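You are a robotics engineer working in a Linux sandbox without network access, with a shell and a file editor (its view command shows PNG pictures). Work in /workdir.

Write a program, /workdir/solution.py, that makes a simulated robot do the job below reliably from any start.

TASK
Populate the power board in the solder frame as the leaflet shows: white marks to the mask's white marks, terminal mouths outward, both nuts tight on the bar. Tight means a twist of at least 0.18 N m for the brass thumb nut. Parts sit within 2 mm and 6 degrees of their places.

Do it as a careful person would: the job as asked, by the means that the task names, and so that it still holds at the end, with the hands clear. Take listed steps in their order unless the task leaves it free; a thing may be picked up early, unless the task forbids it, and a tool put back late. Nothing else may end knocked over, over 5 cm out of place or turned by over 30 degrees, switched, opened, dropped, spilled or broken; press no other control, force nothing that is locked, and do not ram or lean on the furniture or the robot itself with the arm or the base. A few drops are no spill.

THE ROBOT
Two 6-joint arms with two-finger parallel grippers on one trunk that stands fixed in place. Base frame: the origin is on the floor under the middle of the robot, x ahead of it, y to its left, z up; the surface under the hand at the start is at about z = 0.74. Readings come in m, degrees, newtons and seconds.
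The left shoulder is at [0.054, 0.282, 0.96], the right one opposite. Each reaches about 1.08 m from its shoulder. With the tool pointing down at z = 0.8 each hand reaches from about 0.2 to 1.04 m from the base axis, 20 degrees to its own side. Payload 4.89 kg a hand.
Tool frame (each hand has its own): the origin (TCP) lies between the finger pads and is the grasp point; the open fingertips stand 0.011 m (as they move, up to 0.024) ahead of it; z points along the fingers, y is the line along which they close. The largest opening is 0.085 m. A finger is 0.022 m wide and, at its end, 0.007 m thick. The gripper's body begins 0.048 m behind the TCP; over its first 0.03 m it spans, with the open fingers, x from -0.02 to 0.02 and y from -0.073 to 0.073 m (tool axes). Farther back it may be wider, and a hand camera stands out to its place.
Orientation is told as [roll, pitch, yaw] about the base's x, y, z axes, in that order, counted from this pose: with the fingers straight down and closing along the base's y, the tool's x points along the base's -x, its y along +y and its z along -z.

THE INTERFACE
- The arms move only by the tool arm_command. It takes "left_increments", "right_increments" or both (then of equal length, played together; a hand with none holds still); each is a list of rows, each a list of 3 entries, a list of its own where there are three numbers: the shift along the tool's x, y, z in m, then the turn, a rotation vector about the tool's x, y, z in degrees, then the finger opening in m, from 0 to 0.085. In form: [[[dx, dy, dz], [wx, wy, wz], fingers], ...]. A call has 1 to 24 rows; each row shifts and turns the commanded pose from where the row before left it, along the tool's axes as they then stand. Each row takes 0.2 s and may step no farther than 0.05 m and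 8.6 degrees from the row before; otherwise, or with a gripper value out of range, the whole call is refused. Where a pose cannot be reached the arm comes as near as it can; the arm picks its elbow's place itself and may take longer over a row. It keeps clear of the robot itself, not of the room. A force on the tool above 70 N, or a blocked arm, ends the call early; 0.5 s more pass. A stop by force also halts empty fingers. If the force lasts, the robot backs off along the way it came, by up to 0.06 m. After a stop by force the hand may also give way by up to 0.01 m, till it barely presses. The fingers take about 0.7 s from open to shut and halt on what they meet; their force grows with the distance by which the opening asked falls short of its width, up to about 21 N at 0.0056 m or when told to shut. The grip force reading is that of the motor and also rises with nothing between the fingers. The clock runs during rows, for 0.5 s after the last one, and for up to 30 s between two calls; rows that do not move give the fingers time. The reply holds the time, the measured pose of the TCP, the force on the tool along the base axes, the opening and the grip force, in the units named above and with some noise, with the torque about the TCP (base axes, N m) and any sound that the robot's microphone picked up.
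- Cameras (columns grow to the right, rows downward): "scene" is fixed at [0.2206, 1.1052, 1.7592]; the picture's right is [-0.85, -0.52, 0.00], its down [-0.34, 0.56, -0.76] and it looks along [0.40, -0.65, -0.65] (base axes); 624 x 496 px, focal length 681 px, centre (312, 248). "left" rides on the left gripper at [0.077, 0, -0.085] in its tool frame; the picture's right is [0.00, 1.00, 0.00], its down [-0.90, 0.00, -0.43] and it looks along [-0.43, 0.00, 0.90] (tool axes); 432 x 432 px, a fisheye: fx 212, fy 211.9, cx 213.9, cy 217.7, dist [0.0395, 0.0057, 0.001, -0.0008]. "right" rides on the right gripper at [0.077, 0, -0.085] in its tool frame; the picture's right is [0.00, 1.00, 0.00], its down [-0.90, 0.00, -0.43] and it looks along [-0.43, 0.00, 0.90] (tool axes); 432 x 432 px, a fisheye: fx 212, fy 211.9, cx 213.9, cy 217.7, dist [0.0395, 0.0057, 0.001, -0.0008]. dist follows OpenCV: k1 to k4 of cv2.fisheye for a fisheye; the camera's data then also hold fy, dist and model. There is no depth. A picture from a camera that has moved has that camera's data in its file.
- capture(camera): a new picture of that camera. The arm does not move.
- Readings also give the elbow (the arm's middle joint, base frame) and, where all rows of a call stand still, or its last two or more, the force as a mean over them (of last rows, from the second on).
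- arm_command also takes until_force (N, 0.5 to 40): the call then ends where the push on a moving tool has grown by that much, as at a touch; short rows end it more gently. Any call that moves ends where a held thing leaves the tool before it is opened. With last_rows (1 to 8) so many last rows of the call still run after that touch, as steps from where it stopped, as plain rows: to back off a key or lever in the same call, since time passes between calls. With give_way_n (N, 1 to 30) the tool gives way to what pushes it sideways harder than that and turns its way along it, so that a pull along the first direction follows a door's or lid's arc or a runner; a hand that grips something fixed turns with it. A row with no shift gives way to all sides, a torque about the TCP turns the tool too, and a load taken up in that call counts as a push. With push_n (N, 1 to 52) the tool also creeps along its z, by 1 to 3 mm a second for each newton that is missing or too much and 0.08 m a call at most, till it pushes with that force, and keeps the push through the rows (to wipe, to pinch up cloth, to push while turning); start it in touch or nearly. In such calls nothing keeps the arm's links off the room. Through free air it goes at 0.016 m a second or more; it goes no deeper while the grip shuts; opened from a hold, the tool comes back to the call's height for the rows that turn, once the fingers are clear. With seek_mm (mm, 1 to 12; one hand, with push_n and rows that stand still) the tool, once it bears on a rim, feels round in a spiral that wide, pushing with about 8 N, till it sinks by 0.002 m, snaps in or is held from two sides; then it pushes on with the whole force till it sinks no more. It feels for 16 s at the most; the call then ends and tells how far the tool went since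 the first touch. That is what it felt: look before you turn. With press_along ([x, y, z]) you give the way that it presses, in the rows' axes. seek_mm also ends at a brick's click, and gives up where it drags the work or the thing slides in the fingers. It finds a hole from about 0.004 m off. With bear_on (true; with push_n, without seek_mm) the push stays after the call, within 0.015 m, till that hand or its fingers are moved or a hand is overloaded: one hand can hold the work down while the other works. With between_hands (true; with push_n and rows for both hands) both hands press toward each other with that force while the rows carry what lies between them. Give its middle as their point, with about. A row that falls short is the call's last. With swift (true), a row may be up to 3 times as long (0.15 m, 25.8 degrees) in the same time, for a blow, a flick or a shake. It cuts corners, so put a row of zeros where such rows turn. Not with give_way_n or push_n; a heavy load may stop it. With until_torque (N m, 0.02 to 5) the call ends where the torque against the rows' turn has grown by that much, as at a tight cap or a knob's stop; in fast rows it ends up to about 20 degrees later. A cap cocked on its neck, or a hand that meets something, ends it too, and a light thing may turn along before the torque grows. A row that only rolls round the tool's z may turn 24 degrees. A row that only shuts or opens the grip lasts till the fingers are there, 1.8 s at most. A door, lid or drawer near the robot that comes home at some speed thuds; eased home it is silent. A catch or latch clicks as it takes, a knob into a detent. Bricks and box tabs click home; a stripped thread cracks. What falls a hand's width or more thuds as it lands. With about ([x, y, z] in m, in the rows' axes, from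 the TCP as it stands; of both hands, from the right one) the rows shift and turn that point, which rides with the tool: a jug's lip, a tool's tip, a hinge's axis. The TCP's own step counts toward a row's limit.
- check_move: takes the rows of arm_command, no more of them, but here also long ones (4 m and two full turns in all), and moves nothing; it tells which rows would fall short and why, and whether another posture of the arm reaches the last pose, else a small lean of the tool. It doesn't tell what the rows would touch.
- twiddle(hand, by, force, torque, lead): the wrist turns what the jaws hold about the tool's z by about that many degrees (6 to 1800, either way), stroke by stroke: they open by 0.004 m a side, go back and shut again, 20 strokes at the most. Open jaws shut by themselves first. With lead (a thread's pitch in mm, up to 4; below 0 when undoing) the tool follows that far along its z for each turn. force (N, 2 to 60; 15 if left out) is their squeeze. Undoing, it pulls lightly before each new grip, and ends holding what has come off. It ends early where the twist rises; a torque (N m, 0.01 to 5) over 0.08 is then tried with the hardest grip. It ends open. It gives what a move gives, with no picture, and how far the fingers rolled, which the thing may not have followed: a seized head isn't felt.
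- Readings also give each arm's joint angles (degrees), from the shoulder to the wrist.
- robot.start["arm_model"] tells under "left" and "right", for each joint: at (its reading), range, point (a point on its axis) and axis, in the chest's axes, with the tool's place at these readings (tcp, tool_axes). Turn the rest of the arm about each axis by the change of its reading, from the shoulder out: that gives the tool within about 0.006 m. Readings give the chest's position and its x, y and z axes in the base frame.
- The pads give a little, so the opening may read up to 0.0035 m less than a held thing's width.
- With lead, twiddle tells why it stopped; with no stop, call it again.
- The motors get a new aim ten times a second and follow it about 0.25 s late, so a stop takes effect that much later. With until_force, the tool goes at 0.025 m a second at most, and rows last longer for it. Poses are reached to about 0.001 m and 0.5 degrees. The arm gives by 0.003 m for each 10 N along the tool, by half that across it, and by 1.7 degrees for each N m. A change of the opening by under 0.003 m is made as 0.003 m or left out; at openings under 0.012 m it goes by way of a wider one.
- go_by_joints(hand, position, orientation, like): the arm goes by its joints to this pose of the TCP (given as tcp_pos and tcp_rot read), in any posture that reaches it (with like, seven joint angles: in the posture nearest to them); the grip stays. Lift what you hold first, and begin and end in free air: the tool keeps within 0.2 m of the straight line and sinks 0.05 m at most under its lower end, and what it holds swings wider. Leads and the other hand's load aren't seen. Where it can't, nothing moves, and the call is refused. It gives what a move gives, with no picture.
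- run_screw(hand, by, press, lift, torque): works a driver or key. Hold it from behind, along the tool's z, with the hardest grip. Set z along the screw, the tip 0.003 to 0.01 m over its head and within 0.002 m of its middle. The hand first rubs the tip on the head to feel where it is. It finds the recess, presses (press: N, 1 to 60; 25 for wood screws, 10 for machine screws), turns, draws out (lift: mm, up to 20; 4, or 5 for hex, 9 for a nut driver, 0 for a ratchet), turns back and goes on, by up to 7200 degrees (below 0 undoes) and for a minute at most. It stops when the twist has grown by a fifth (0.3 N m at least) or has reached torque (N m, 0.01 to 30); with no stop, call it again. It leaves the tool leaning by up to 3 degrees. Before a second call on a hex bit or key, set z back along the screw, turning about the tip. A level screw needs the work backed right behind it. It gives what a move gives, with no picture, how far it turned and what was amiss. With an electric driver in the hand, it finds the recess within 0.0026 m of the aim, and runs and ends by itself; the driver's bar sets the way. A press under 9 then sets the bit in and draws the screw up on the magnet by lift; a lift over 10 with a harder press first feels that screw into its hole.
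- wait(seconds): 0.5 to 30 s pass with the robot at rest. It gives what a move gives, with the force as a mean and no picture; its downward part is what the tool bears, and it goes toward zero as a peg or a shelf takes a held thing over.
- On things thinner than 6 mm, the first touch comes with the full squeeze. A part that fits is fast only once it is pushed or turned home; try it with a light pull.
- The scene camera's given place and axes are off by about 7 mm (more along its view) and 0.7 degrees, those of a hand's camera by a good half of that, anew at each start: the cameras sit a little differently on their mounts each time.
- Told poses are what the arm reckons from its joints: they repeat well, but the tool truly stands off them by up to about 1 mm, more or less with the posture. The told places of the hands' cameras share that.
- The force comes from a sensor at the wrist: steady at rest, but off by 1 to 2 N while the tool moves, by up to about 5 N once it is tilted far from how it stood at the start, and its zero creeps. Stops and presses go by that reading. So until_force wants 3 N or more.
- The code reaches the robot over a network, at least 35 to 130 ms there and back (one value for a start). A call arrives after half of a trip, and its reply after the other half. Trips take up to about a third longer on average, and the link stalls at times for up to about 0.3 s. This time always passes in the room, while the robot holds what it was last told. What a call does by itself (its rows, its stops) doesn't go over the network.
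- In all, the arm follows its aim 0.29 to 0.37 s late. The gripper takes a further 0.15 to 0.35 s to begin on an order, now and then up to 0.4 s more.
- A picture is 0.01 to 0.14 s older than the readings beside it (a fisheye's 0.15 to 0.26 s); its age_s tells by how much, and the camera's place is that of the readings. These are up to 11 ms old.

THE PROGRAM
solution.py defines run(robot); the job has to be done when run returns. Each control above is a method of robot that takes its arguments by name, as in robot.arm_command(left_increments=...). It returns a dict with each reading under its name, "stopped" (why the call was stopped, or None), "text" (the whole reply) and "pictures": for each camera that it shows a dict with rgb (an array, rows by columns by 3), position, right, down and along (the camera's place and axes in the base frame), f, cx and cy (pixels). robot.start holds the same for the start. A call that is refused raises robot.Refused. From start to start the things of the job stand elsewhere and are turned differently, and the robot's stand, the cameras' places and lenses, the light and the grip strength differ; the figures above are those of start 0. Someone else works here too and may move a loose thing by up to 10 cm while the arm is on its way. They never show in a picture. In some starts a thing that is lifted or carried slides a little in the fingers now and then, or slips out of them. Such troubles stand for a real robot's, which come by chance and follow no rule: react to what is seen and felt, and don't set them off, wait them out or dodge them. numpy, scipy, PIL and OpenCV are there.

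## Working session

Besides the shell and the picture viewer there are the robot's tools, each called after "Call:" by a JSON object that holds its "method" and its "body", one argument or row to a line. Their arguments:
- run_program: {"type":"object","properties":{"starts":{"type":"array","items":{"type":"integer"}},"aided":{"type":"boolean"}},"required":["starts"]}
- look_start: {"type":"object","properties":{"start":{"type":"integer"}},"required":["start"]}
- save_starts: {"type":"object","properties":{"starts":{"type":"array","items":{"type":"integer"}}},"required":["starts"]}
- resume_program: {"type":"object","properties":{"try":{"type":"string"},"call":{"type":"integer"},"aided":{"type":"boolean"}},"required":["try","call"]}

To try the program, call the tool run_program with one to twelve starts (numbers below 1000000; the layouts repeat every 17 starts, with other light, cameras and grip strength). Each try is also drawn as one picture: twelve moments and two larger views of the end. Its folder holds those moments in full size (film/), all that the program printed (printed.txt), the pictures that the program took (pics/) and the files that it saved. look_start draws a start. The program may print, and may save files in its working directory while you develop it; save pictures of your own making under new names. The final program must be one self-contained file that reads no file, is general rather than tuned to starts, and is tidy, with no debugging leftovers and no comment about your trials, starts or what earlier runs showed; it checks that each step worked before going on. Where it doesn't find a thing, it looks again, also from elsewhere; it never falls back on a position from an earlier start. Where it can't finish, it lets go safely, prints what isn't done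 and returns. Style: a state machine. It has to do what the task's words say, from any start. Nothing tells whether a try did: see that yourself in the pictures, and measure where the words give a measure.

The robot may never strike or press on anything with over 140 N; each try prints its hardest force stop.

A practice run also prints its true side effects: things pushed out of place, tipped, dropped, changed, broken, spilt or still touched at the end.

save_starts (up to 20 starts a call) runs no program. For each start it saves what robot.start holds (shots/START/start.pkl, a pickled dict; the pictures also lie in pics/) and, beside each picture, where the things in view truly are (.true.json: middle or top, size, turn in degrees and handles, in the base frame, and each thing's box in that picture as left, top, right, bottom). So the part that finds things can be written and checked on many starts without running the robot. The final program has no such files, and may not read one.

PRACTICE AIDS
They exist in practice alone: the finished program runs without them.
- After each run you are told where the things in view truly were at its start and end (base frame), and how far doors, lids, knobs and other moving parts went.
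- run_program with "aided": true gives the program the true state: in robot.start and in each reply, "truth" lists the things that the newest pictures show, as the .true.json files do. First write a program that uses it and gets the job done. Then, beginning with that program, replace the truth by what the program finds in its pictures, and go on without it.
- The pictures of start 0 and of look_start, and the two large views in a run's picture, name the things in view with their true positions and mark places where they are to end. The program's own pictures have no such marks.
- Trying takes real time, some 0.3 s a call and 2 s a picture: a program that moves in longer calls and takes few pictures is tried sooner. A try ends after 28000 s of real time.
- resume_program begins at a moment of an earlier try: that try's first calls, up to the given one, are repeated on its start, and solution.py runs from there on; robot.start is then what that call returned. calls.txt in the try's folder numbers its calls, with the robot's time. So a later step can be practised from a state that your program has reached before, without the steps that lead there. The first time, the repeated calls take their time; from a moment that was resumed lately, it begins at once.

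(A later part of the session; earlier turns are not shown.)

```bash
cd /workdir && ls && wc -l src/*.py && cat dev/cfg.py && cat src/g_arm.py
```

```text
dev
pics
runs
shots
solution.py
src
start0
v
    85 src/a_geometry.py
    78 src/b_robot_model.py
   251 src/c_fitting.py
   272 src/d_kinds.py
   248 src/e_finding.py
   365 src/f_world.py
   234 src/g_arm.py
   439 src/h_grips.py
   638 src/i_job.py
  2610 total
CROPS=True
SKIP=8
DROP={'bar':1.0}; ROWS=1; TIMES=1
STOP=lambda j,name,rob: j.setbacks>8 or rob.clock>3000

# ---------------------------------------------------------------- moving an arm

SAFE, LOW = TABLE + 0.072, TABLE + 0.064
ROW_STEP, ROW_TURN, ROWS = 0.046, 8.2, 24


def heading_of(side, T):
    across = posture(side, T)["across"] * [1, 1 if side == "left" else -1, 1]
    return np.degrees(np.arctan2(-across[0], across[1]))


def wrist_rotation(side, heading, nod, swing, roll):
    """The tool's rotation for these joint values (the inverse of posture)."""
    across = around(heading + 90.0)
    nod, swing, roll = np.radians([nod, swing, roll])
    link = around(float(heading)) * np.cos(nod) + Z * np.sin(nod)
    z = np.cross(across, link) * np.cos(swing) + across * np.sin(swing)
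    x = -link * np.cos(roll) + np.cross(z, link) * np.sin(roll)
    mirror = np.array([1, 1 if side == "left" else -1, 1])
    return axes(np.cross(z * mirror, x * mirror), z * mirror)[:3, :3]


def gaze(target, yaw, tilt, distance, aside=0.0):
    """The tool pose from which its camera has the target just clear of the fingers, or aside of them."""
    camera = (turn(Z, yaw) @ turn(Y, -tilt))[:3, :3] @ HAND_DOWN @ LENS_AXES
    return pose(camera, target - distance * camera @ unit(np.array([aside, -0.12, 1]))) @ inv(pose(LENS_AXES, LENS))


def within_reach(side, T, spare=0.004):
    """The pose (or stack of poses), drawn in toward the shoulder as far as the arm needs."""
    T = T.copy()
    hip = HIP * [1, 1 if side == "left" else -1, 1]
    for _ in range(3):
        q = posture(side, T)
        T[..., :3, 3] -= unit((q["centre"] - hip) * [1, 1, 0]) * np.maximum(spare - q["spare"], 0)[..., None]
    return T


def squared(kind, T):
    """A thing's pose in the tool's frame as the shutting pads leave it: flat between them and in their middle."""
    y = T[1, :3]
    closing, solid = max(kind.faces + kind.ends, key=lambda face: abs(face[0] @ y))
    closing = unit(y * [1, 1, 0]) if kind.round and not closing[2] else closing * np.sign(closing @ y)
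    middle = (solid.max(0) + solid.min(0)) / 2
    rot = cv2.Rodrigues(np.cross(T[:3, :3] @ closing, Y))[0] @ T[:3, :3]
    return pose(rot, put(T, middle) * [1, 0, 1] - rot @ middle)


class Setback(Exception):
    """A move went otherwise than planned."""


class Dropped(Setback):
    """The held thing has left the fingers."""


class Arm:
    """One arm with its gripper and camera. held is the thing in its fingers and grip that thing's pose in the tool."""

    def __init__(self, robot, side, world):
        self.robot, self.side, self.world = robot, side, world
        self.rest = tool_pose([0.55, 0.48 if side == "left" else -0.48, 1.0], [0, 0, 0])
        self.opening, self.held, self.grip, self.width = WIDEST, None, None, 0.0
        self.mount, self.cast, self.blur, self.lenses = np.eye(4), None, 8, []
        self.partner = None
        self.note(robot.start)
        self.aim = self.T

    def note(self, reply):
        key = self.side + "_"
        self.T = tool_pose(reply[key + "tcp_pos"], reply[key + "tcp_rot"])
        self.force = np.array(reply[key + "contact_force"])
        self.torque = np.array(reply[key + "wrist_torque"])
        self.gap = reply[key + "finger_gap"]
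        if self.held:
            self.held.T = self.T @ self.grip

    def torque_about(self, point):
        """The torque on the tool about the upright through a point."""
        return (self.torque + np.cross(self.T[:3, 3] - point, self.force))[2]

    def send(self, poses, still=0, **options):
        """Go through these poses; returns why the robot ended the move early, if it did.

        The next move starts from the pose that was reached, unless the fingers may have drawn the tool aside.
        """
        rows, last, stopped = [], self.aim, None
        for T in poses:
            step = inv(last) @ T
            rows.append([step[:3, 3].tolist(), np.degrees(cv2.Rodrigues(step[:3, :3])[0].ravel()).tolist(),
                         self.opening])
            last = T
        rows += [[[0.0] * 3, [0.0] * 3, self.opening]] * still
        while rows and not stopped:
            reply = self.robot.arm_command(**{self.side + "_increments": rows[:ROWS]}, **options)
            rows, stopped = rows[ROWS:], reply["stopped"]
            self.note(reply)
        if stopped or len(poses) and (self.opening or self.held):
            last = self.T if stopped or apart(last, self.T) > 2 * MM else between(last, self.T, 0.7)
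        self.aim = last
        if self.held and self.gap < self.width - 5 * MM:
            raise Dropped(f"the {self.held.kind.name} slipped out")
        if stopped and (not options or "blocked" in stopped):
            raise Setback(stopped)
        return stopped

    def follow(self, corners, step=ROW_STEP, **options):
        poses, last = [], self.aim
        for T in corners:
            n = int(max(apart(last, T) / step, angle_between(last, T) / ROW_TURN)) + 1
            poses += [between(last, T, (k + 1) / n) for k in range(n)]
            last = T
        return self.send(poses, **options)

    def feel(self, goal, force=4.0):
        """Go straight to the goal, ever more slowly, until a touch; returns how far short of it the tool stopped."""
        start, length = self.aim, max(apart(self.aim, goal), MM)
        left = np.r_[np.arange(0, 0.012, 0.002), np.arange(0.012, 0.2, 0.005)]
        shares = 1 - left[left < length][::-1] / length
        if angle_between(start, goal) * shares[0] > ROW_TURN or angle_between(start, goal) > ROW_TURN * length / 0.005:
            raise Setback("the tool is turned too far from its aim")
        self.send([between(start, goal, share) for share in shares], still=1, until_force=force)
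        return float((goal[:3, 3] - self.T[:3, 3]) @ unit(goal[:3, 3] - start[:3, 3]))

    def spin(self, poses, **options):
        """Go through poses that lie 10 degrees apart round the upright; a pure roll may take them two at a time."""
        if abs(poses[0][2, 2]) > 0.9999:
            return self.send([poses[0], *poses[len(poses) % 2 + 1::2]], **options)
        return self.send([poses[0]] + [between(a, b, share) for a, b in zip(poses, poses[1:]) for share in (0.5, 1)],
                         **options)

    def fingers(self, opening):
        self.opening = float(np.clip(opening, 0, WIDEST))
        self.send([], still=2)

    def shut(self, thing, width):
        """Shut the fingers on a thing; False if they do not meet its width."""
        self.fingers(0.0)
        if not width - 4 * MM < self.gap < width + 1.5 * MM:
            return False
        self.held, self.grip, self.width = thing, squared(thing.kind, inv(self.T) @ thing.T), width
        return True

    def let_go(self, play=4 * MM):
        self.held = None
        self.fingers(self.width + play)

    def corners(self):
        load = [put(self.grip, self.held.kind.corners)] if self.held else []
        return np.vstack(gripper_pieces(self.gap) + gripper_pieces(self.gap if load else self.opening) + load)

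    def lifted(self, T, floor=SAFE):
        """The pose, raised until the wrist, the gripper and its load are above the floor."""
        lowest = min(put(T, self.corners())[:, 2].min(), posture(self.side, T)["underside"])
        return within_reach(self.side, raised(T, max(floor - lowest, 0)))

    def travel(self, goal, floor=SAFE, still=2):
        """Up, across above the floor within the wrist's range and clear of the leaflet, and down to the goal."""
        start, end, corners = self.lifted(self.aim, floor), self.lifted(goal, floor), self.corners()
        joints = [np.array([heading_of(self.side, T)] + [posture(self.side, T)[k] for k in ("nod", "swing", "roll")])
                  for T in (start, end)]
        swing = joints[1] - joints[0]
        n = int(max(apart(start, end) / (0.85 * ROW_STEP), 1.1 * angle_between(start, end) / ROW_TURN,
                    1.1 * np.linalg.norm([*swing[1:3], swing[3] + swing[0]]) / ROW_TURN)) + 1
        way = [start] * (apart(start, self.aim) > MM)
        for share in np.arange(1, n) / n:
            T = self.lifted(pose(wrist_rotation(self.side, *(joints[0] + share * swing)),
                                 between(start, end, share)[:3, 3]), floor)
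            while self.world.leaflet_room(put(T, corners)).min() < 0.008:
                T = shift(-0.004 * self.world.leaflet[:3, 1]) @ T
            way.append(T)
        self.follow(way + [end] * (apart(end, goal) > MM) + [goal], still=still)
        if apart(self.T, goal) > 3 * MM or angle_between(self.T, goal) > 2:
            self.follow([goal], still=2)
        if apart(self.T, goal) > 4 * MM or angle_between(self.T, goal) > 3:
            raise Setback("the arm fell short")

    def back_off(self, distance):
        """Draw the tool back along its own axis."""
        self.follow([within_reach(self.side, self.aim @ shift(0, 0, -distance))], step=0.025, still=2)

    def rise(self, floor=SAFE):
        self.follow([within_reach(self.side, raised(self.aim, 0.025)), self.lifted(raised(self.aim, 0.025), floor)],
                    step=0.02, still=2)

    def park(self):
        if apart(self.T, self.rest) > 0.02:
            self.travel(self.rest, still=0)

    def look(self):
        """A colour-balanced picture with both grippers marked as blocked."""
        view = View(self.robot.capture(camera=self.side)["pictures"][self.side], self.mount)
        self.lenses.append(inv(self.T) @ view.told)
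        lens = np.mean(self.lenses, 0)
        view.tool = view.told @ inv(pose(Rotation.from_matrix(lens[:3, :3]).as_matrix(), lens[:3, 3]))
        view.arm, other = self, self.partner
        fingers = gripper_pieces(max(self.gap, self.width - MM) if self.held else self.gap)[:11]
        view = view.without([put(view.tool, piece) for piece in fingers], self.blur)
        if apart(other.T, self.T) < 0.3:
            view = view.without([put(other.T, piece) for piece in gripper_pieces(other.gap)], self.blur + 1)
        if self.cast is None:
            spots = view.project(block(np.arange(0.68, 0.95, 0.01), np.arange(-0.4, 0.6, 0.01), [TABLE]))
            colours = view.read(view.rgb, spots)[view.clear(spots)] + 1
            self.cast = view.table_tint(np.median(np.log(colours[:, ::2] / colours[:, 1:2]), 0), (0.05, 0.04, 0.03))[0]
        view.balance(self.cast)
        return view

    def fit_grip(self, views, wide=False, marks=True):
        """Refit how the held thing sits in the fingers, and with marks which way round; returns the share of its
        edges that agree, and the offset at which the other arm's camera sees it."""
        kind, pivot = self.held.kind, shift(0, 0, tip_reach(self.width) - 0.006)
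        spread = np.r_[1.5 * MM, 0.4 * MM, 1.5 * MM, 0.012, 0.07, 0.012, [0.8 * MM] * 3]
        views = [view.moved(self.T @ inv(view.tool)) if view.arm is self else view for view in views]

        def fit(grip, freedom=1.0):
            def place(x, k):
                return shift(x[6:] * (views[k].arm is not self)) @ self.T @ pivot @ twist(x) @ inv(pivot) @ grip

            x, share = fit_outline(views, kind.edges, place, spread * ([freedom] * 6 + [1] * 3), (4, 3, 2, 1.5))
            return share, pivot @ twist(x) @ inv(pivot) @ grip, x[6:]

        starts = [(0, 0, 0)] + wide * [(x, z, a) for x in (-4, 0, 4) for z in (-4, 0, 4, 8) for a in (-24, -12, 0, 12, 24)]
        fits = [fit(pivot @ shift(x * MM, 0, z * MM) @ turn(Y, a) @ inv(pivot) @ self.grip) for x, z, a in starts]
        loose = max(fits, key=lambda item: item[0] - 8 * outline_gap(kind, item[1], self.grip))
        firm = fit(self.grip, 0.06)
        share, grip, offset = firm if firm[0] > max(loose[0] - 0.08, 0.55) else loose
        if share > 0.45:
            views = [view if view.arm is self else view.moved(shift(-offset)) for view in views]
            self.held.T = self.T @ grip
            if marks and kind in PARTS:
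                self.held.T = orient(kind, self.held.T, views, 0.3 + min(self.held.sureness, 0.6))[0]
            self.grip = inv(self.T) @ self.held.T
        return share, offset
```

```bash
cd /workdir && cat src/h_grips.py
```

```text
# ---------------------------------------------------------------- choosing grips

NO_WAY = -99.0
PICK_PLAY, PLACE_PLAY, NUT_OPENING, SHOVE = 5 * MM, 2.5 * MM, 34 * MM, 40 * MM


@lru_cache
def gripper_points(width, play):
    """Points on the edges of a gripper that stands open by play around a thing of this width."""
    points = []
    for k, piece in enumerate(gripper_pieces(width + play)):
        faces = ConvexHull(piece).simplices
        for a, b in {tuple(sorted(pair)) for pair in np.vstack([faces[:, :2], faces[:, 1:], faces[:, ::2]])}:
            if k < 2 and min(piece[a, 2], piece[b, 2]) < piece[:, 2].max() and np.any(piece[a, :2] != piece[b, :2]):
                continue
            step = 0.0025 if k < 4 else 0.008 if k < 11 else 0.02
            points.append(np.linspace(piece[a], piece[b], int(np.linalg.norm(piece[a] - piece[b]) / step) + 2))
    points = np.vstack(points) + (tip_reach(width) - tip_reach(width + play)) * Z
    return points[np.unique(np.round(points / (1.2 * MM)), axis=0, return_index=True)[1]]


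@lru_cache
def gripper_boxes(width):
    """Middles and half sizes of boxes that hold the gripper as it comes, shuts, opens and leaves."""
    boxes = []
    for k, (shut, wide) in enumerate(zip(gripper_pieces(width), gripper_pieces(width + 8 * MM))):
        both, margin = np.vstack([shut, wide, wide - 0.025 * Z]), (0.7 if k < 4 else 3) * MM
        boxes.append([(both.max(0) + both.min(0)) / 2, np.ptp(both, axis=0) / 2 + margin])
    return np.array(boxes, np.float32).transpose(1, 0, 2)


def grippers_clear(steps, width, other_width, count=None, spare=0.0):
    """For a stack of poses of one gripper in the frame of another: do their first pieces stay apart?"""
    def parted(R, t, mine, theirs):
        centres, sizes = theirs[0] @ R.transpose(0, 2, 1) + t[:, None], theirs[1] @ abs(R).transpose(0, 2, 1)
        return (abs(centres[:, None] - mine[0][:, None]) > sizes[:, None] + mine[1][:, None] + spare).any(3)

    a, b = gripper_boxes(width)[:, :count], gripper_boxes(other_width)[:, :count]
    R, t = steps[:, :3, :3].astype(np.float32), steps[:, :3, 3].astype(np.float32)
    back = parted(R.transpose(0, 2, 1), -np.einsum("nij,ni->nj", R, t), b, a)
    return (parted(R, t, a, b) | back.transpose(0, 2, 1)).all((1, 2))


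class Grips:
    """Ways to hold a thing: tool poses in its frame, the width between the pads, and how firm the hold is.

    With rake, the tool stands that far off the thing's middle, and the shutting fingers draw the thing in.
    """

    def __init__(self, tools, widths, merits, rake=0.0):
        self.tools, self.widths, self.merits, self.rake = np.array(tools), np.array(widths), np.array(merits), rake

    def __getitem__(self, chosen):
        return Grips(self.tools[chosen], self.widths[chosen], self.merits[chosen], self.rake)

    def raking(self, rake):
        return Grips(np.concatenate([self.tools @ shift(0, way * rake, 0) for way in (1, -1)]),
                     np.tile(self.widths, 2), np.tile(self.merits, 2), rake)


def contact_patch(solid, closing, up):
    """Points of the face that a pad bears on, moved to the solid's middle plane."""
    across, depth = np.cross(up, closing), solid @ closing
    face = solid[depth > depth.max() - 0.45 * MM] @ np.array([across, up]).T
    grid = block(np.arange(-24, 24.1), np.arange(-23.5, 40), [0])[:, :2] * MM + [face[:, 0].mean(), 0]
    grid = grid[inside(face, grid, 0.2 * MM)]
    return grid[:, :1] * across + grid[:, 1:] * up + (depth.max() + depth.min()) / 2 * closing


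def pad_depth(points, tools, width):
    """For a stack of tool poses: how far within the pads' outline these points lie."""
    p = np.einsum("npi,nij->npj", points - tools[:, None, :3, 3], tools[:, :3, :3])
    behind = tip_reach(width) - p[..., 2]
    return np.minimum.reduce([11 * MM - abs(p[..., 0]), behind, 37 * MM - behind])


def hold_merit(patch, tools, width):
    """For a stack of tool poses: how well the pads hold this patch against turning and pushing."""
    depth = pad_depth(patch, tools, width)
    weight = (depth > MM) + 1e-9
    middle = weight @ patch / weight.sum(1)[:, None]
    spread = np.sqrt(np.sum(weight * np.sum((patch - middle[:, None]) ** 2, 2), 1) / weight.sum(1))
    lever = np.linalg.norm((middle - patch.mean(0))[:, :2], axis=1)
    merit = np.minimum(spread / (4.5 * MM), 1) + 0.5 * np.minimum(depth.max(1) / (8 * MM), 1) - lever / (25 * MM)
    return np.where((depth.max(1) > 3.5 * MM) & (spread > 1.8 * MM), merit, NO_WAY)


@lru_cache
def grips_of(kind, endwise):
    """The grips on a kind's sides, or those on its top and its leads."""
    tools, widths, merits, up = [], [], [], Y if endwise else Z
    tilts = range(-180, 180, 15) if kind in PARTS else range(-50, 51, 10)
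    for closing, solid in kind.ends if endwise else kind.faces:
        width, patch = round(float(np.ptp(solid @ closing)), 4), contact_patch(solid, closing, up)
        width = next((known for known in set(widths) if abs(known - width) < 0.5 * MM), width)
        poses = []
        for tilt in tilts:
            T = axes(closing, -up, patch.mean(0)) @ turn(Y, tilt)
            first = put(inv(T), patch)[:, 2].min() - 0.5 * MM - tip_reach(width)
            poses += [T @ shift(aside * MM, 0, first + depth * MM)
                      for aside in range(-16, 17, 4) for depth in (5, 7.5, 10, 13, 16, 20, 25)]
        poses = np.array(poses)
        merit = hold_merit(patch, poses, width)
        if endwise:
            leads = np.array([[x, y, 0] for x, y in kind.leads]) * MM * (not kind.round)
            merit[pad_depth(leads, poses, width).max(1) < 2.5 * MM] = NO_WAY
        poses, merit = poses[merit > 0], merit[merit > 0]
        poses, merit = np.concatenate([poses, poses @ turn(Z, 180)]), np.tile(merit, 2)
        for other in kind.solids:
            if not inside(other, patch.mean(0)[None])[0]:
                corners = np.vstack(gripper_pieces(width)) if kind in LARGE else gripper_points(width, 0.0)[::2]
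                points = corners @ poses[:, :3, :3].transpose(0, 2, 1) + poses[:, None, :3, 3]
                clear = (points[..., 2].min(1) > other[:, 2].max() + 3 * MM if kind in LARGE
                         else ~inside(other, points, 0.2 * MM).any(1))
                poses, merit = poses[clear], merit[clear]
        tools, widths, merits = tools + list(poses), widths + [width] * len(poses), merits + list(merit)
    if kind.borders:
        tools = np.array(tools)
        stripe_shows = np.clip(1.5 * unit(tools[:, :2, :3] @ LENS)[:, 0], -1, 0) * (tools[:, 2, 2] < -0.55)
        merits = merits - 0.3 * stripe_shows - 0.15
    return all_round(Grips(tools, widths, merits)) if kind is BAR else Grips(tools, widths, merits)


def all_round(grips):
    """The grips on the bar's middle, and the like from its other sides and between its pads."""
    tips = grips.tools[:, :3, :3] @ (tip_reach(grips.widths[0]) * Z) + grips.tools[:, :3, 3]
    plain = grips[(abs(tips[:, 0]) < 3 * MM) & (grips.tools[:, 2, 2] < -0.85)]
    sets = [(grips, 0, 0)] + [(plain, x * MM, roll) for roll in (0, 90, 180, 270)
                              for x in ((0, -50, 50) if roll else (-50, -35, 35, 50))]
    return Grips(np.concatenate([shift(x, 0, 0) @ turn(X, roll) @ some.tools for some, x, roll in sets]),
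                 np.concatenate([some.widths - 6 * MM * (roll % 180 > 0) for some, _, roll in sets]),
                 np.concatenate([some.merits - 12 * abs(x) for some, x, _ in sets]))


def grips_for(thing, endwise=False):
    """The grips of its kind; on a round thing that lies, so turned that some of them close level."""
    grips, up = grips_of(thing.kind, endwise), thing.T[2, :3]
    if not thing.kind.borders or abs(up[2]) > 0.9:
        return grips
    return Grips(turn(Z, np.degrees(np.arctan2(up[1], up[0]))) @ grips.tools, grips.widths, grips.merits)


def last_resorts(thing):
    """Sets of grips for a part that no plain grip can take: by its ends, and raking it in."""
    sides, ends = grips_for(thing), [grips_for(thing, True)] if thing.kind.ends else []
    return ends + [grips.raking(rake * MM) for rake in (10, 19) for grips in [sides] + ends]


def ease(side, tools):
    """For a stack of tool poses: up to 0 the more easily the arm takes them, NO_WAY if it cannot."""
    q = posture(side, tools)
    value = (np.minimum(q["spare"] / 0.03, 1) - 1) * 0.25 - (q["roll"] / 166) ** 4 * 0.2 - (q["swing"] / 72) ** 4 * 0.3
    return np.where(reaches(side, tools), value, NO_WAY)


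def rate(side, T, grips, relief, play, enough):
    """How good each grip is for taking or leaving a thing at pose T; enough is the room that would do."""
    tools = T @ grips.tools
    tilt = np.degrees(np.arccos(np.clip(-tools[:, 2, 2], -1, 1)))
    value = np.full(len(tools), NO_WAY)
    k = np.flatnonzero(tilt < 56)
    value[k] = (grips.merits[k] - 0.8 * (tilt[k] / 45) ** 2 - 0.6 * abs(tools[k, 2, 1]) * (T[2, 2] < 0.9)
                + np.minimum(ease(side, tools[k]), ease(side, raised(tools[k], 0.03))))
    for width in np.unique(grips.widths):
        points = gripper_points(width, play)
        for sample in (points[points[:, 2] > points[:, 2].max() - MM], points[::7], points) if relief else ():
            k = np.flatnonzero((value > NO_WAY / 2) & (grips.widths == width))
            room = np.concatenate([relief.room(tools[part], sample) for part in np.array_split(k, len(k) // 800 + 1)])
            value[k] += np.where(room > 0, (np.minimum(room / enough, 1) - 1) * (sample is points), NO_WAY)
    return value


def rate_pick(side, thing, grips, relief):
    """How good each grip is for taking a thing. Over a tray, the other hand must be able to hold that down."""
    value = np.min([rate(side, thing.T, grips, relief, PICK_PLAY + more, 4 * MM)
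                    for more in {0.0, grips.rake, 2 * grips.rake}], 0)
    if relief.world.tray_of(thing):
        tools = thing.T @ grips.tools
        value[tools[:, 1, 2] * (1 if side == "left" else -1) > 0.2] = NO_WAY
        pin = plan_pin(relief.world, other_side(side), thing, tools[np.argmax(value)], grips.widths[np.argmax(value)])
        value += 4 * min(pin[1] - 0.5, 0) if pin else NO_WAY
    return value


def rate_place(side, goals, grips, relief, sink=1.2 * MM, play=PLACE_PLAY):
    """For each grip, the value of the best of these equally good goals, and which that is.

    sink and play are what is kept in hand for a grip that turns out deeper or wider than it was meant.
    """
    values = np.array([rate(side, raised(goal, -sink), grips, relief, play, 2 * MM) for goal in goals])
    return values.max(0), values.argmax(0)


def meeting(kind, left, right, station):
    """Given both tools' poses in a held thing's frame: its easiest pose over the station, or None."""
    down, across = unit(left[:3, 2] + right[:3, 2]), unit(right[:3, 2] - left[:3, 2])
    poses = np.array([turn(Z, a) @ turn(Y, b) @ turn(X, c) @ axes(Y, -Z) @ inv(axes(across, down))
                      for a in (0, 20, -20, 40, -40) for b in (0, 20, -20, 40, -40) for c in (0, 15, -15)])
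    corners = np.vstack([put(tool, np.vstack(gripper_pieces(0.04))) for tool in (left, right)] + [kind.corners])
    poses[:, :3, 3] = station
    poses[:, 2, 3] = SAFE - (poses[:, 2, :3] @ corners.T).min(1)
    value = -0.003 * np.array([angle_between(poses[0], T) for T in poses]) - 3 * (poses[:, 2, 3] - SAFE)
    for side, tool in zip(SIDES, (left, right)):
        value += np.minimum(ease(side, poses @ tool), ease(side, poses @ tool @ shift(0, 0, -0.09)))
    return poses[np.argmax(value)] if value.max() > NO_WAY / 2 else None


def spread_sample(values, count):
    """Indices of usable values: all of the best ones, and ever fewer of the rest."""
    order = np.argsort(-values)[:np.sum(values > NO_WAY / 2)]
    return order[np.unique((np.linspace(0, 1, count) ** 2 * (len(order) - 1)).astype(int))] if len(order) else order


def best_handover(kind, side, giving, give_values, taking, take_values, station, spare=0.0):
    """The best pair of grips for passing a thing from this side's hand to the other: (value, give, take, pose)."""
    givers = spread_sample(give_values, 260)
    takers = spread_sample(take_values, 260 if len(givers) > 20 else 3000)
    a, b = (index.ravel() for index in np.meshgrid(givers, takers))
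    facing = np.sum(giving.tools[a, :3, 2] * taking.tools[b, :3, 2], 1)
    value = give_values[a] + take_values[b] - 0.4 * facing ** 2
    order = np.argsort(-value)
    order = order[(facing[order] < 0.58) & (facing[order] > -0.72)]
    tries = 0
    for chunk in np.array_split(order, len(order) // 1500 + 1):
        steps = np.linalg.inv(giving.tools[a[chunk]]) @ taking.tools[b[chunk]]
        widths = np.c_[giving.widths[a[chunk]], taking.widths[b[chunk]]]
        clear = np.ones(len(chunk), bool)
        for pair in np.unique(widths, axis=0):
            for count in (4, None):
                k = clear & (widths == pair).all(1)
                clear[k] = grippers_clear(steps[k], *pair, count, spare)
        for k in chunk[clear]:
            tools = [giving.tools[a[k]], taking.tools[b[k]]]
            T, tries = meeting(kind, *(tools if side == "left" else tools[::-1]), station), tries + 1
            if T is not None:
                return value[k], a[k], b[k], T
            if tries > 60:
                return None
    return None


def other_side(side):
    return SIDES[side == "left"]


def plan_carry(world, thing, grips, goals, station=None, sink=1.2 * MM):
    """The best first grip for bringing a thing to one of the goals: (value, side, grip), or None.

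    With a station, the thing may be passed from hand to hand there.
    """
    here, there = Relief(world, thing.at, thing), Relief(world, goals[0][:3, 3], thing)
    picks = {side: rate_pick(side, thing, grips, here) for side in SIDES}
    places = {side: rate_place(side, goals, grips, there, sink)[0] for side in SIDES}
    plans = []
    for side in SIDES:
        direct = picks[side] + places[side]
        plans.append((direct.max(), side, np.argmax(direct)))
        if station is not None:
            pair = best_handover(thing.kind, side, grips, picks[side], grips, places[other_side(side)], station, MM)
            plans += [(pair[0] - 0.7, side, pair[1])] if pair else []
    value, side, k = max(plans)
    return (value, side, grips[[k]]) if value > NO_WAY / 2 else None


def open_space(world, skip):
    """A chart of how far each cell is from the table's edge and from the things on it."""
    free = world.table.astype(np.uint8)
    for thing in world.things:
        if thing not in skip:
            paint(free, thing.T, thing.kind.corners, 0)
    return cv2.distanceTransform(free, cv2.DIST_L2, 5) * CHART_STEP


def middle_ground(world):
    """A chart that is up to 0 the better both arms reach a cell from above, and the farther it is from the edge."""
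    beyond = sum(np.maximum(np.linalg.norm(CHART_GRID - HIP[:2] * [1, s], axis=-1) - 0.84, 0) for s in (1, -1))
    return 6 * (np.minimum(open_space(world, world.things) - 0.16, 0) - beyond)


def choose_station(world):
    """A place that both arms reach and where a part that slips lands on the table, off the frame."""
    points = chart_points(0.0)
    space = open_space(world, [thing for thing in world.things if thing.kind is not FRAME])
    value = np.minimum(space, 0.08) * 12 + middle_ground(world) - 2.5 * abs(points[..., 1])
    return points[np.unravel_index(np.argmax(value), CHART_SHAPE)]


def resting_spots(world, kind, lie, skip, count=1200):
    """Poses, turned from lie about the upright, at which a thing lies free; and how good each is."""
    small, space = kind in PARTS, open_space(world, skip)
    corners = put(pose(lie[:3, :3]), kind.corners)
    rim = along_loop(corners[hull_order(corners[:, :2])] * [1, 1, 0], 0.008)[0]
    cells = chart_points(0.0)[::5, ::5][space[::5, ::5] > 0.008]
    liking = (middle_ground(world)[chart_cells(cells)] * (1 if small else 0.2)
              - np.linalg.norm((cells - lie[:3, 3])[:, :2], axis=1))
    turns = np.array([turn(Z, yaw) for yaw in range(0, 360, 30 if small else 15)])
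    room = np.array([space[chart_cells(cells[:, None] + put(T, np.vstack([rim, rim * 0.7, rim * 0.35])))].min(1)
                     for T in turns])
    k, cell = np.nonzero(room > 0.005)
    values = np.minimum(room[k, cell] / (0.03 if small else 0.015), 1) + liking[cell]
    best = np.argsort(-values)[:count * 3:3]
    poses = turns[k[best]] @ lie
    poses[:, :3, 3] = cells[cell[best]] - corners[:, 2].min() * Z
    return poses, values[best]


def best_reach(side, poses, grips, values):
    """For a stack of poses of a thing: the best value that this arm gets there with one of these grips."""
    k = spread_sample(values, 40)
    tools = poses[:, None] @ grips.tools[k]
    return np.max(values[k] + ease(side, tools), 1, initial=NO_WAY)


def plan_shift(world, thing, grips, goals=(), station=None, least=NO_WAY):
    """A free spot to put a thing down first, from which it can be brought to a goal with a value above the least:
    (spot, plan), or None."""
    here = Relief(world, thing.at, thing)
    picks = {side: rate_pick(side, thing, grips, here) for side in SIDES}
    if max(values.max() for values in picks.values()) < NO_WAY / 2:
        return None
    poses, values = resting_spots(world, thing.kind, thing.T, [thing] * (thing.kind in LARGE))
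    values = values + np.maximum(*(best_reach(side, poses, grips, picks[side]) for side in SIDES))
    if goals and thing.kind in LARGE:
        there = Relief(world, goals[0][:3, 3], thing)
        ends = {side: rate_place(side, goals, grips, there)[0] for side in SIDES}
        values = values + np.maximum(*(best_reach(side, poses, grips, ends[side]) for side in SIDES))
    was, tried = thing.T, []
    for spot in poses[np.argsort(-values)[:np.sum(values > NO_WAY / 2)]]:
        if len(tried) < 6 and all(apart(spot, T) > 0.03 or angle_between(spot, T) > 40 for T in tried):
            tried.append(spot)
            plan, thing.T = plan_carry(world, thing, grips, [spot], sink=-MM), spot
            onward = plan and goals and plan_carry(world, thing, grips_for(thing), goals, station)
            thing.T = was
            if plan and not goals or onward and onward[0] > least:
                return spot, plan
    return None


def fists(yaw_step, tilts):
    """Poses of a shut gripper whose fingertips are at the origin."""
    return np.array([turn(Z, yaw) @ turn(Y, tilt) @ pose(HAND_DOWN) @ turn(Z, roll) @ shift(0, 0, -tip_reach(0.0))
                     for yaw in range(0, 360, yaw_step) for tilt in tilts for roll in (0, 90, 180, 270)])


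def plan_shove(world, thing):
    """How shut fingers can push a thing toward the open: (side, tool pose beside it, their shift), or None."""
    relief, corners = Relief(world, thing.at, thing), put(thing.T, np.vstack(thing.kind.solids))
    rim, way = along_loop(corners[hull_order(corners[:, :2])] * [1, 1, 0], 0.006, 2 * MM)
    rim, inward = rim + (thing.at[2] - 3 * MM) * Z, np.cross(way, Z)
    inward *= np.sign(np.sum(inward * (thing.at - rim), 1))[:, None]
    inland, hands, points = open_space(world, world.things), fists(15, (0, 15, 30)), gripper_points(0.0, 0.0)[::2]

    def rooms(margin, step):
        return relief.room(np.array([shift(point) for point in rim - margin * inward + step]), np.zeros((1, 3)))

    gains = np.array([rooms(0.009, step).mean(dtype=float) - rooms(0.009, 0.0).mean(dtype=float)
                      if behind > 0.003 and inland[chart_cells(thing.at + step)] > 0.03
                      and min(rooms(-0.003, share * step).min() for share in (0.3, 0.6, 1)) > 0 else 0
                      for step, behind in zip(SHOVE * inward, rooms(0.017, 0.0))])
    for k in np.argsort(-gains)[:np.sum(gains > 0)]:
        step, start = (SHOVE + 0.006) * inward[k], rim[k] - 0.017 * inward[k]
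        tools = np.concatenate([shift(start + aside * MM * way[k]) @ hands for aside in (0, 6, -6)])
        tools = tools[abs(inward[k] @ tools[:, :3, :2]).max(1) > 0.97]
        before, after = Relief(world, start), Relief(world, start, thing)
        room = np.min([before.room(tools, points)] + [after.room(shift(share * step) @ tools, points)
                                                      for share in (0.5, 1)], 0)
        values = [np.where(room > 0, np.minimum(ease(side, tools), ease(side, shift(step) @ tools))
                           + 100 * np.minimum(room, 0.004) - tools[:, 2, 2], NO_WAY) for side in SIDES]
        if np.max(values) > NO_WAY / 2:
            side, best = divmod(np.argmax(values), len(tools))
            return SIDES[side], tools[best], step
    return None


def plan_pin(world, side, thing, tool, width):
    """How this side's shut fingers hold down the tray of a part that the other hand's tool draws out:
    (tool pose, the share of its push that holds against the pull), or None."""
    tray = world.tray_of(thing)
    half = FOAM.corners.max(0)
    spots = block(*(np.linspace(-1, 1, n) * (size - 0.012) for n, size in zip((14, 9), half)), [half[2]])
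    part = put(inv(tray.T), thing.at)
    levers = np.min([(half[:2] + way * spots[:, :2]) / np.maximum(half[:2] + way * part[:2], MM) for way in (1, -1)], (0, 2))
    hands = fists(20, (20, 35, 50))
    tools = np.array([shift(spot) for spot in put(tray.T, spots)])[:, None] @ hands
    wrists = [posture(arm, T)["centre"] for arm, T in ((side, tools), (other_side(side), tool))]
    apart_y = (wrists[0] - wrists[1])[..., 1] * (1 if side == "left" else -1)
    value = (np.log(np.minimum(levers, 0.7))[:, None] + 0.6 * tools[..., 2, 2] ** 2 + np.where(apart_y > 0.2, 0, NO_WAY)
             + np.minimum(ease(side, tools), ease(side, tools @ shift(0, 0, -0.08)))).ravel()
    best = np.argsort(-value)[:np.sum(value > NO_WAY / 2)]
    relief = Relief(world, tray.at, tray)
    for chunk in np.array_split(best, len(best) // 300 + 1):
        poses = tools.reshape(-1, 4, 4)[chunk]
        free = relief.room(poses, gripper_points(0.0, 0.0)) > 3 * MM
        for lift in (0.0, 0.03):
            free &= grippers_clear(inv(raised(tool, lift)) @ poses, width, 0.0, None, 0.008)
        if free.any():
            return poses[free][0], levers[chunk[free][0] // len(hands)]
    return None


def plan_stroke(world, side, nut):
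    """The longest run of tool poses, 10 degrees apart, in which this arm can turn a nut clockwise on its stud."""
    relief, best = Relief(world, nut.at, nut), []
    for tilt in (0, 10, -10, 20, -20, 30, -30):
        grip = axes(Y, -Z) @ turn(Y, tilt) @ shift(0, 0, 3.5 * MM - tip_reach(0.025))
        tools = np.array([flat(*nut.at, yaw_of(nut.T) - yaw) @ grip for yaw in range(0, 720, 10)])
        usable = reaches(side, raised(tools, -THREAD)) & reaches(side, raised(tools, 0.015))
        usable &= relief.room(raised(tools, -THREAD), gripper_points(0.025, NUT_OPENING - 0.025)) > 0
        roll, run = posture(side, tools)["roll"], []
        for k, T in enumerate(tools):
            run = run + [T] if usable[k] and (abs(roll[k] - roll[k - 1]) < 90 if run else k % 3 == 0) else []
            best = run if len(run) > len(best) + 3 * (tilt != 0) else best
    return np.array(best[:(len(best) - 1) // 3 * 3 + 1])


def choose_gazes(world, side, target, distance, count, facing=0 * Z):
    """Tool poses that show a point from well spread sides, in the order of the wrist's roll; and their worth."""
    choices = np.array(list(product(range(-180, 180, 20), (-25, -10, 5, 20, 32, 44), distance * np.array([1, 1.2, 1.5]),
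                                    (-0.75, 0, 0.75))))
    tools = np.array([gaze(target, *choice) for choice in choices])
    points, rays = gripper_points(WIDEST, 0.0)[::3], unit(tools[:, :3, :3] @ LENS + tools[:, :3, 3] - target)
    value = (ease(side, tools) - abs(np.degrees(np.arccos(rays[:, 2])) - 38) / 45
             - 1.2 * (choices[:, 2] / distance - 1) - 0.4 * abs(choices[:, 3]))
    low = (tools[:, 2, :3] @ points.T).min(1) + tools[:, 2, 3]
    value[(low < LOW) | (world.leaflet_room(points @ tools[:, :3, :3].transpose(0, 2, 1)
                                            + tools[:, None, :3, 3]).min(1) < 0.012)] = NO_WAY
    tops = world.heights([thing for thing in world.things if thing.kind in LARGE or thing.distance(target) > 0])
    sights = (target + block((-0.007, 0.007), (-0.007, 0.007), [0])[:, None, None]
              + rays[:, None] * np.arange(0.012, 0.08, 0.004)[:, None])
    value += 3 * rays @ facing - 2 * (tops[chart_cells(sights)] > sights[..., 2] - TABLE).any(2).mean(0)
    chosen, spread, worth = [], np.ones(len(tools)), 0.0
    while len(chosen) < count and value.max() > NO_WAY / 2:
        chosen.append(np.argmax(value + 2.2 * spread))
        worth += 3 + value[chosen[-1]] + 2.2 * spread[chosen[-1]]
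        spread = np.minimum(spread, np.linalg.norm(rays - rays[chosen[-1]], axis=1) * (count / 3.3))
        value[chosen[-1]] = NO_WAY
    return sorted(tools[chosen], key=lambda T: posture(side, T)["roll"]), worth
```

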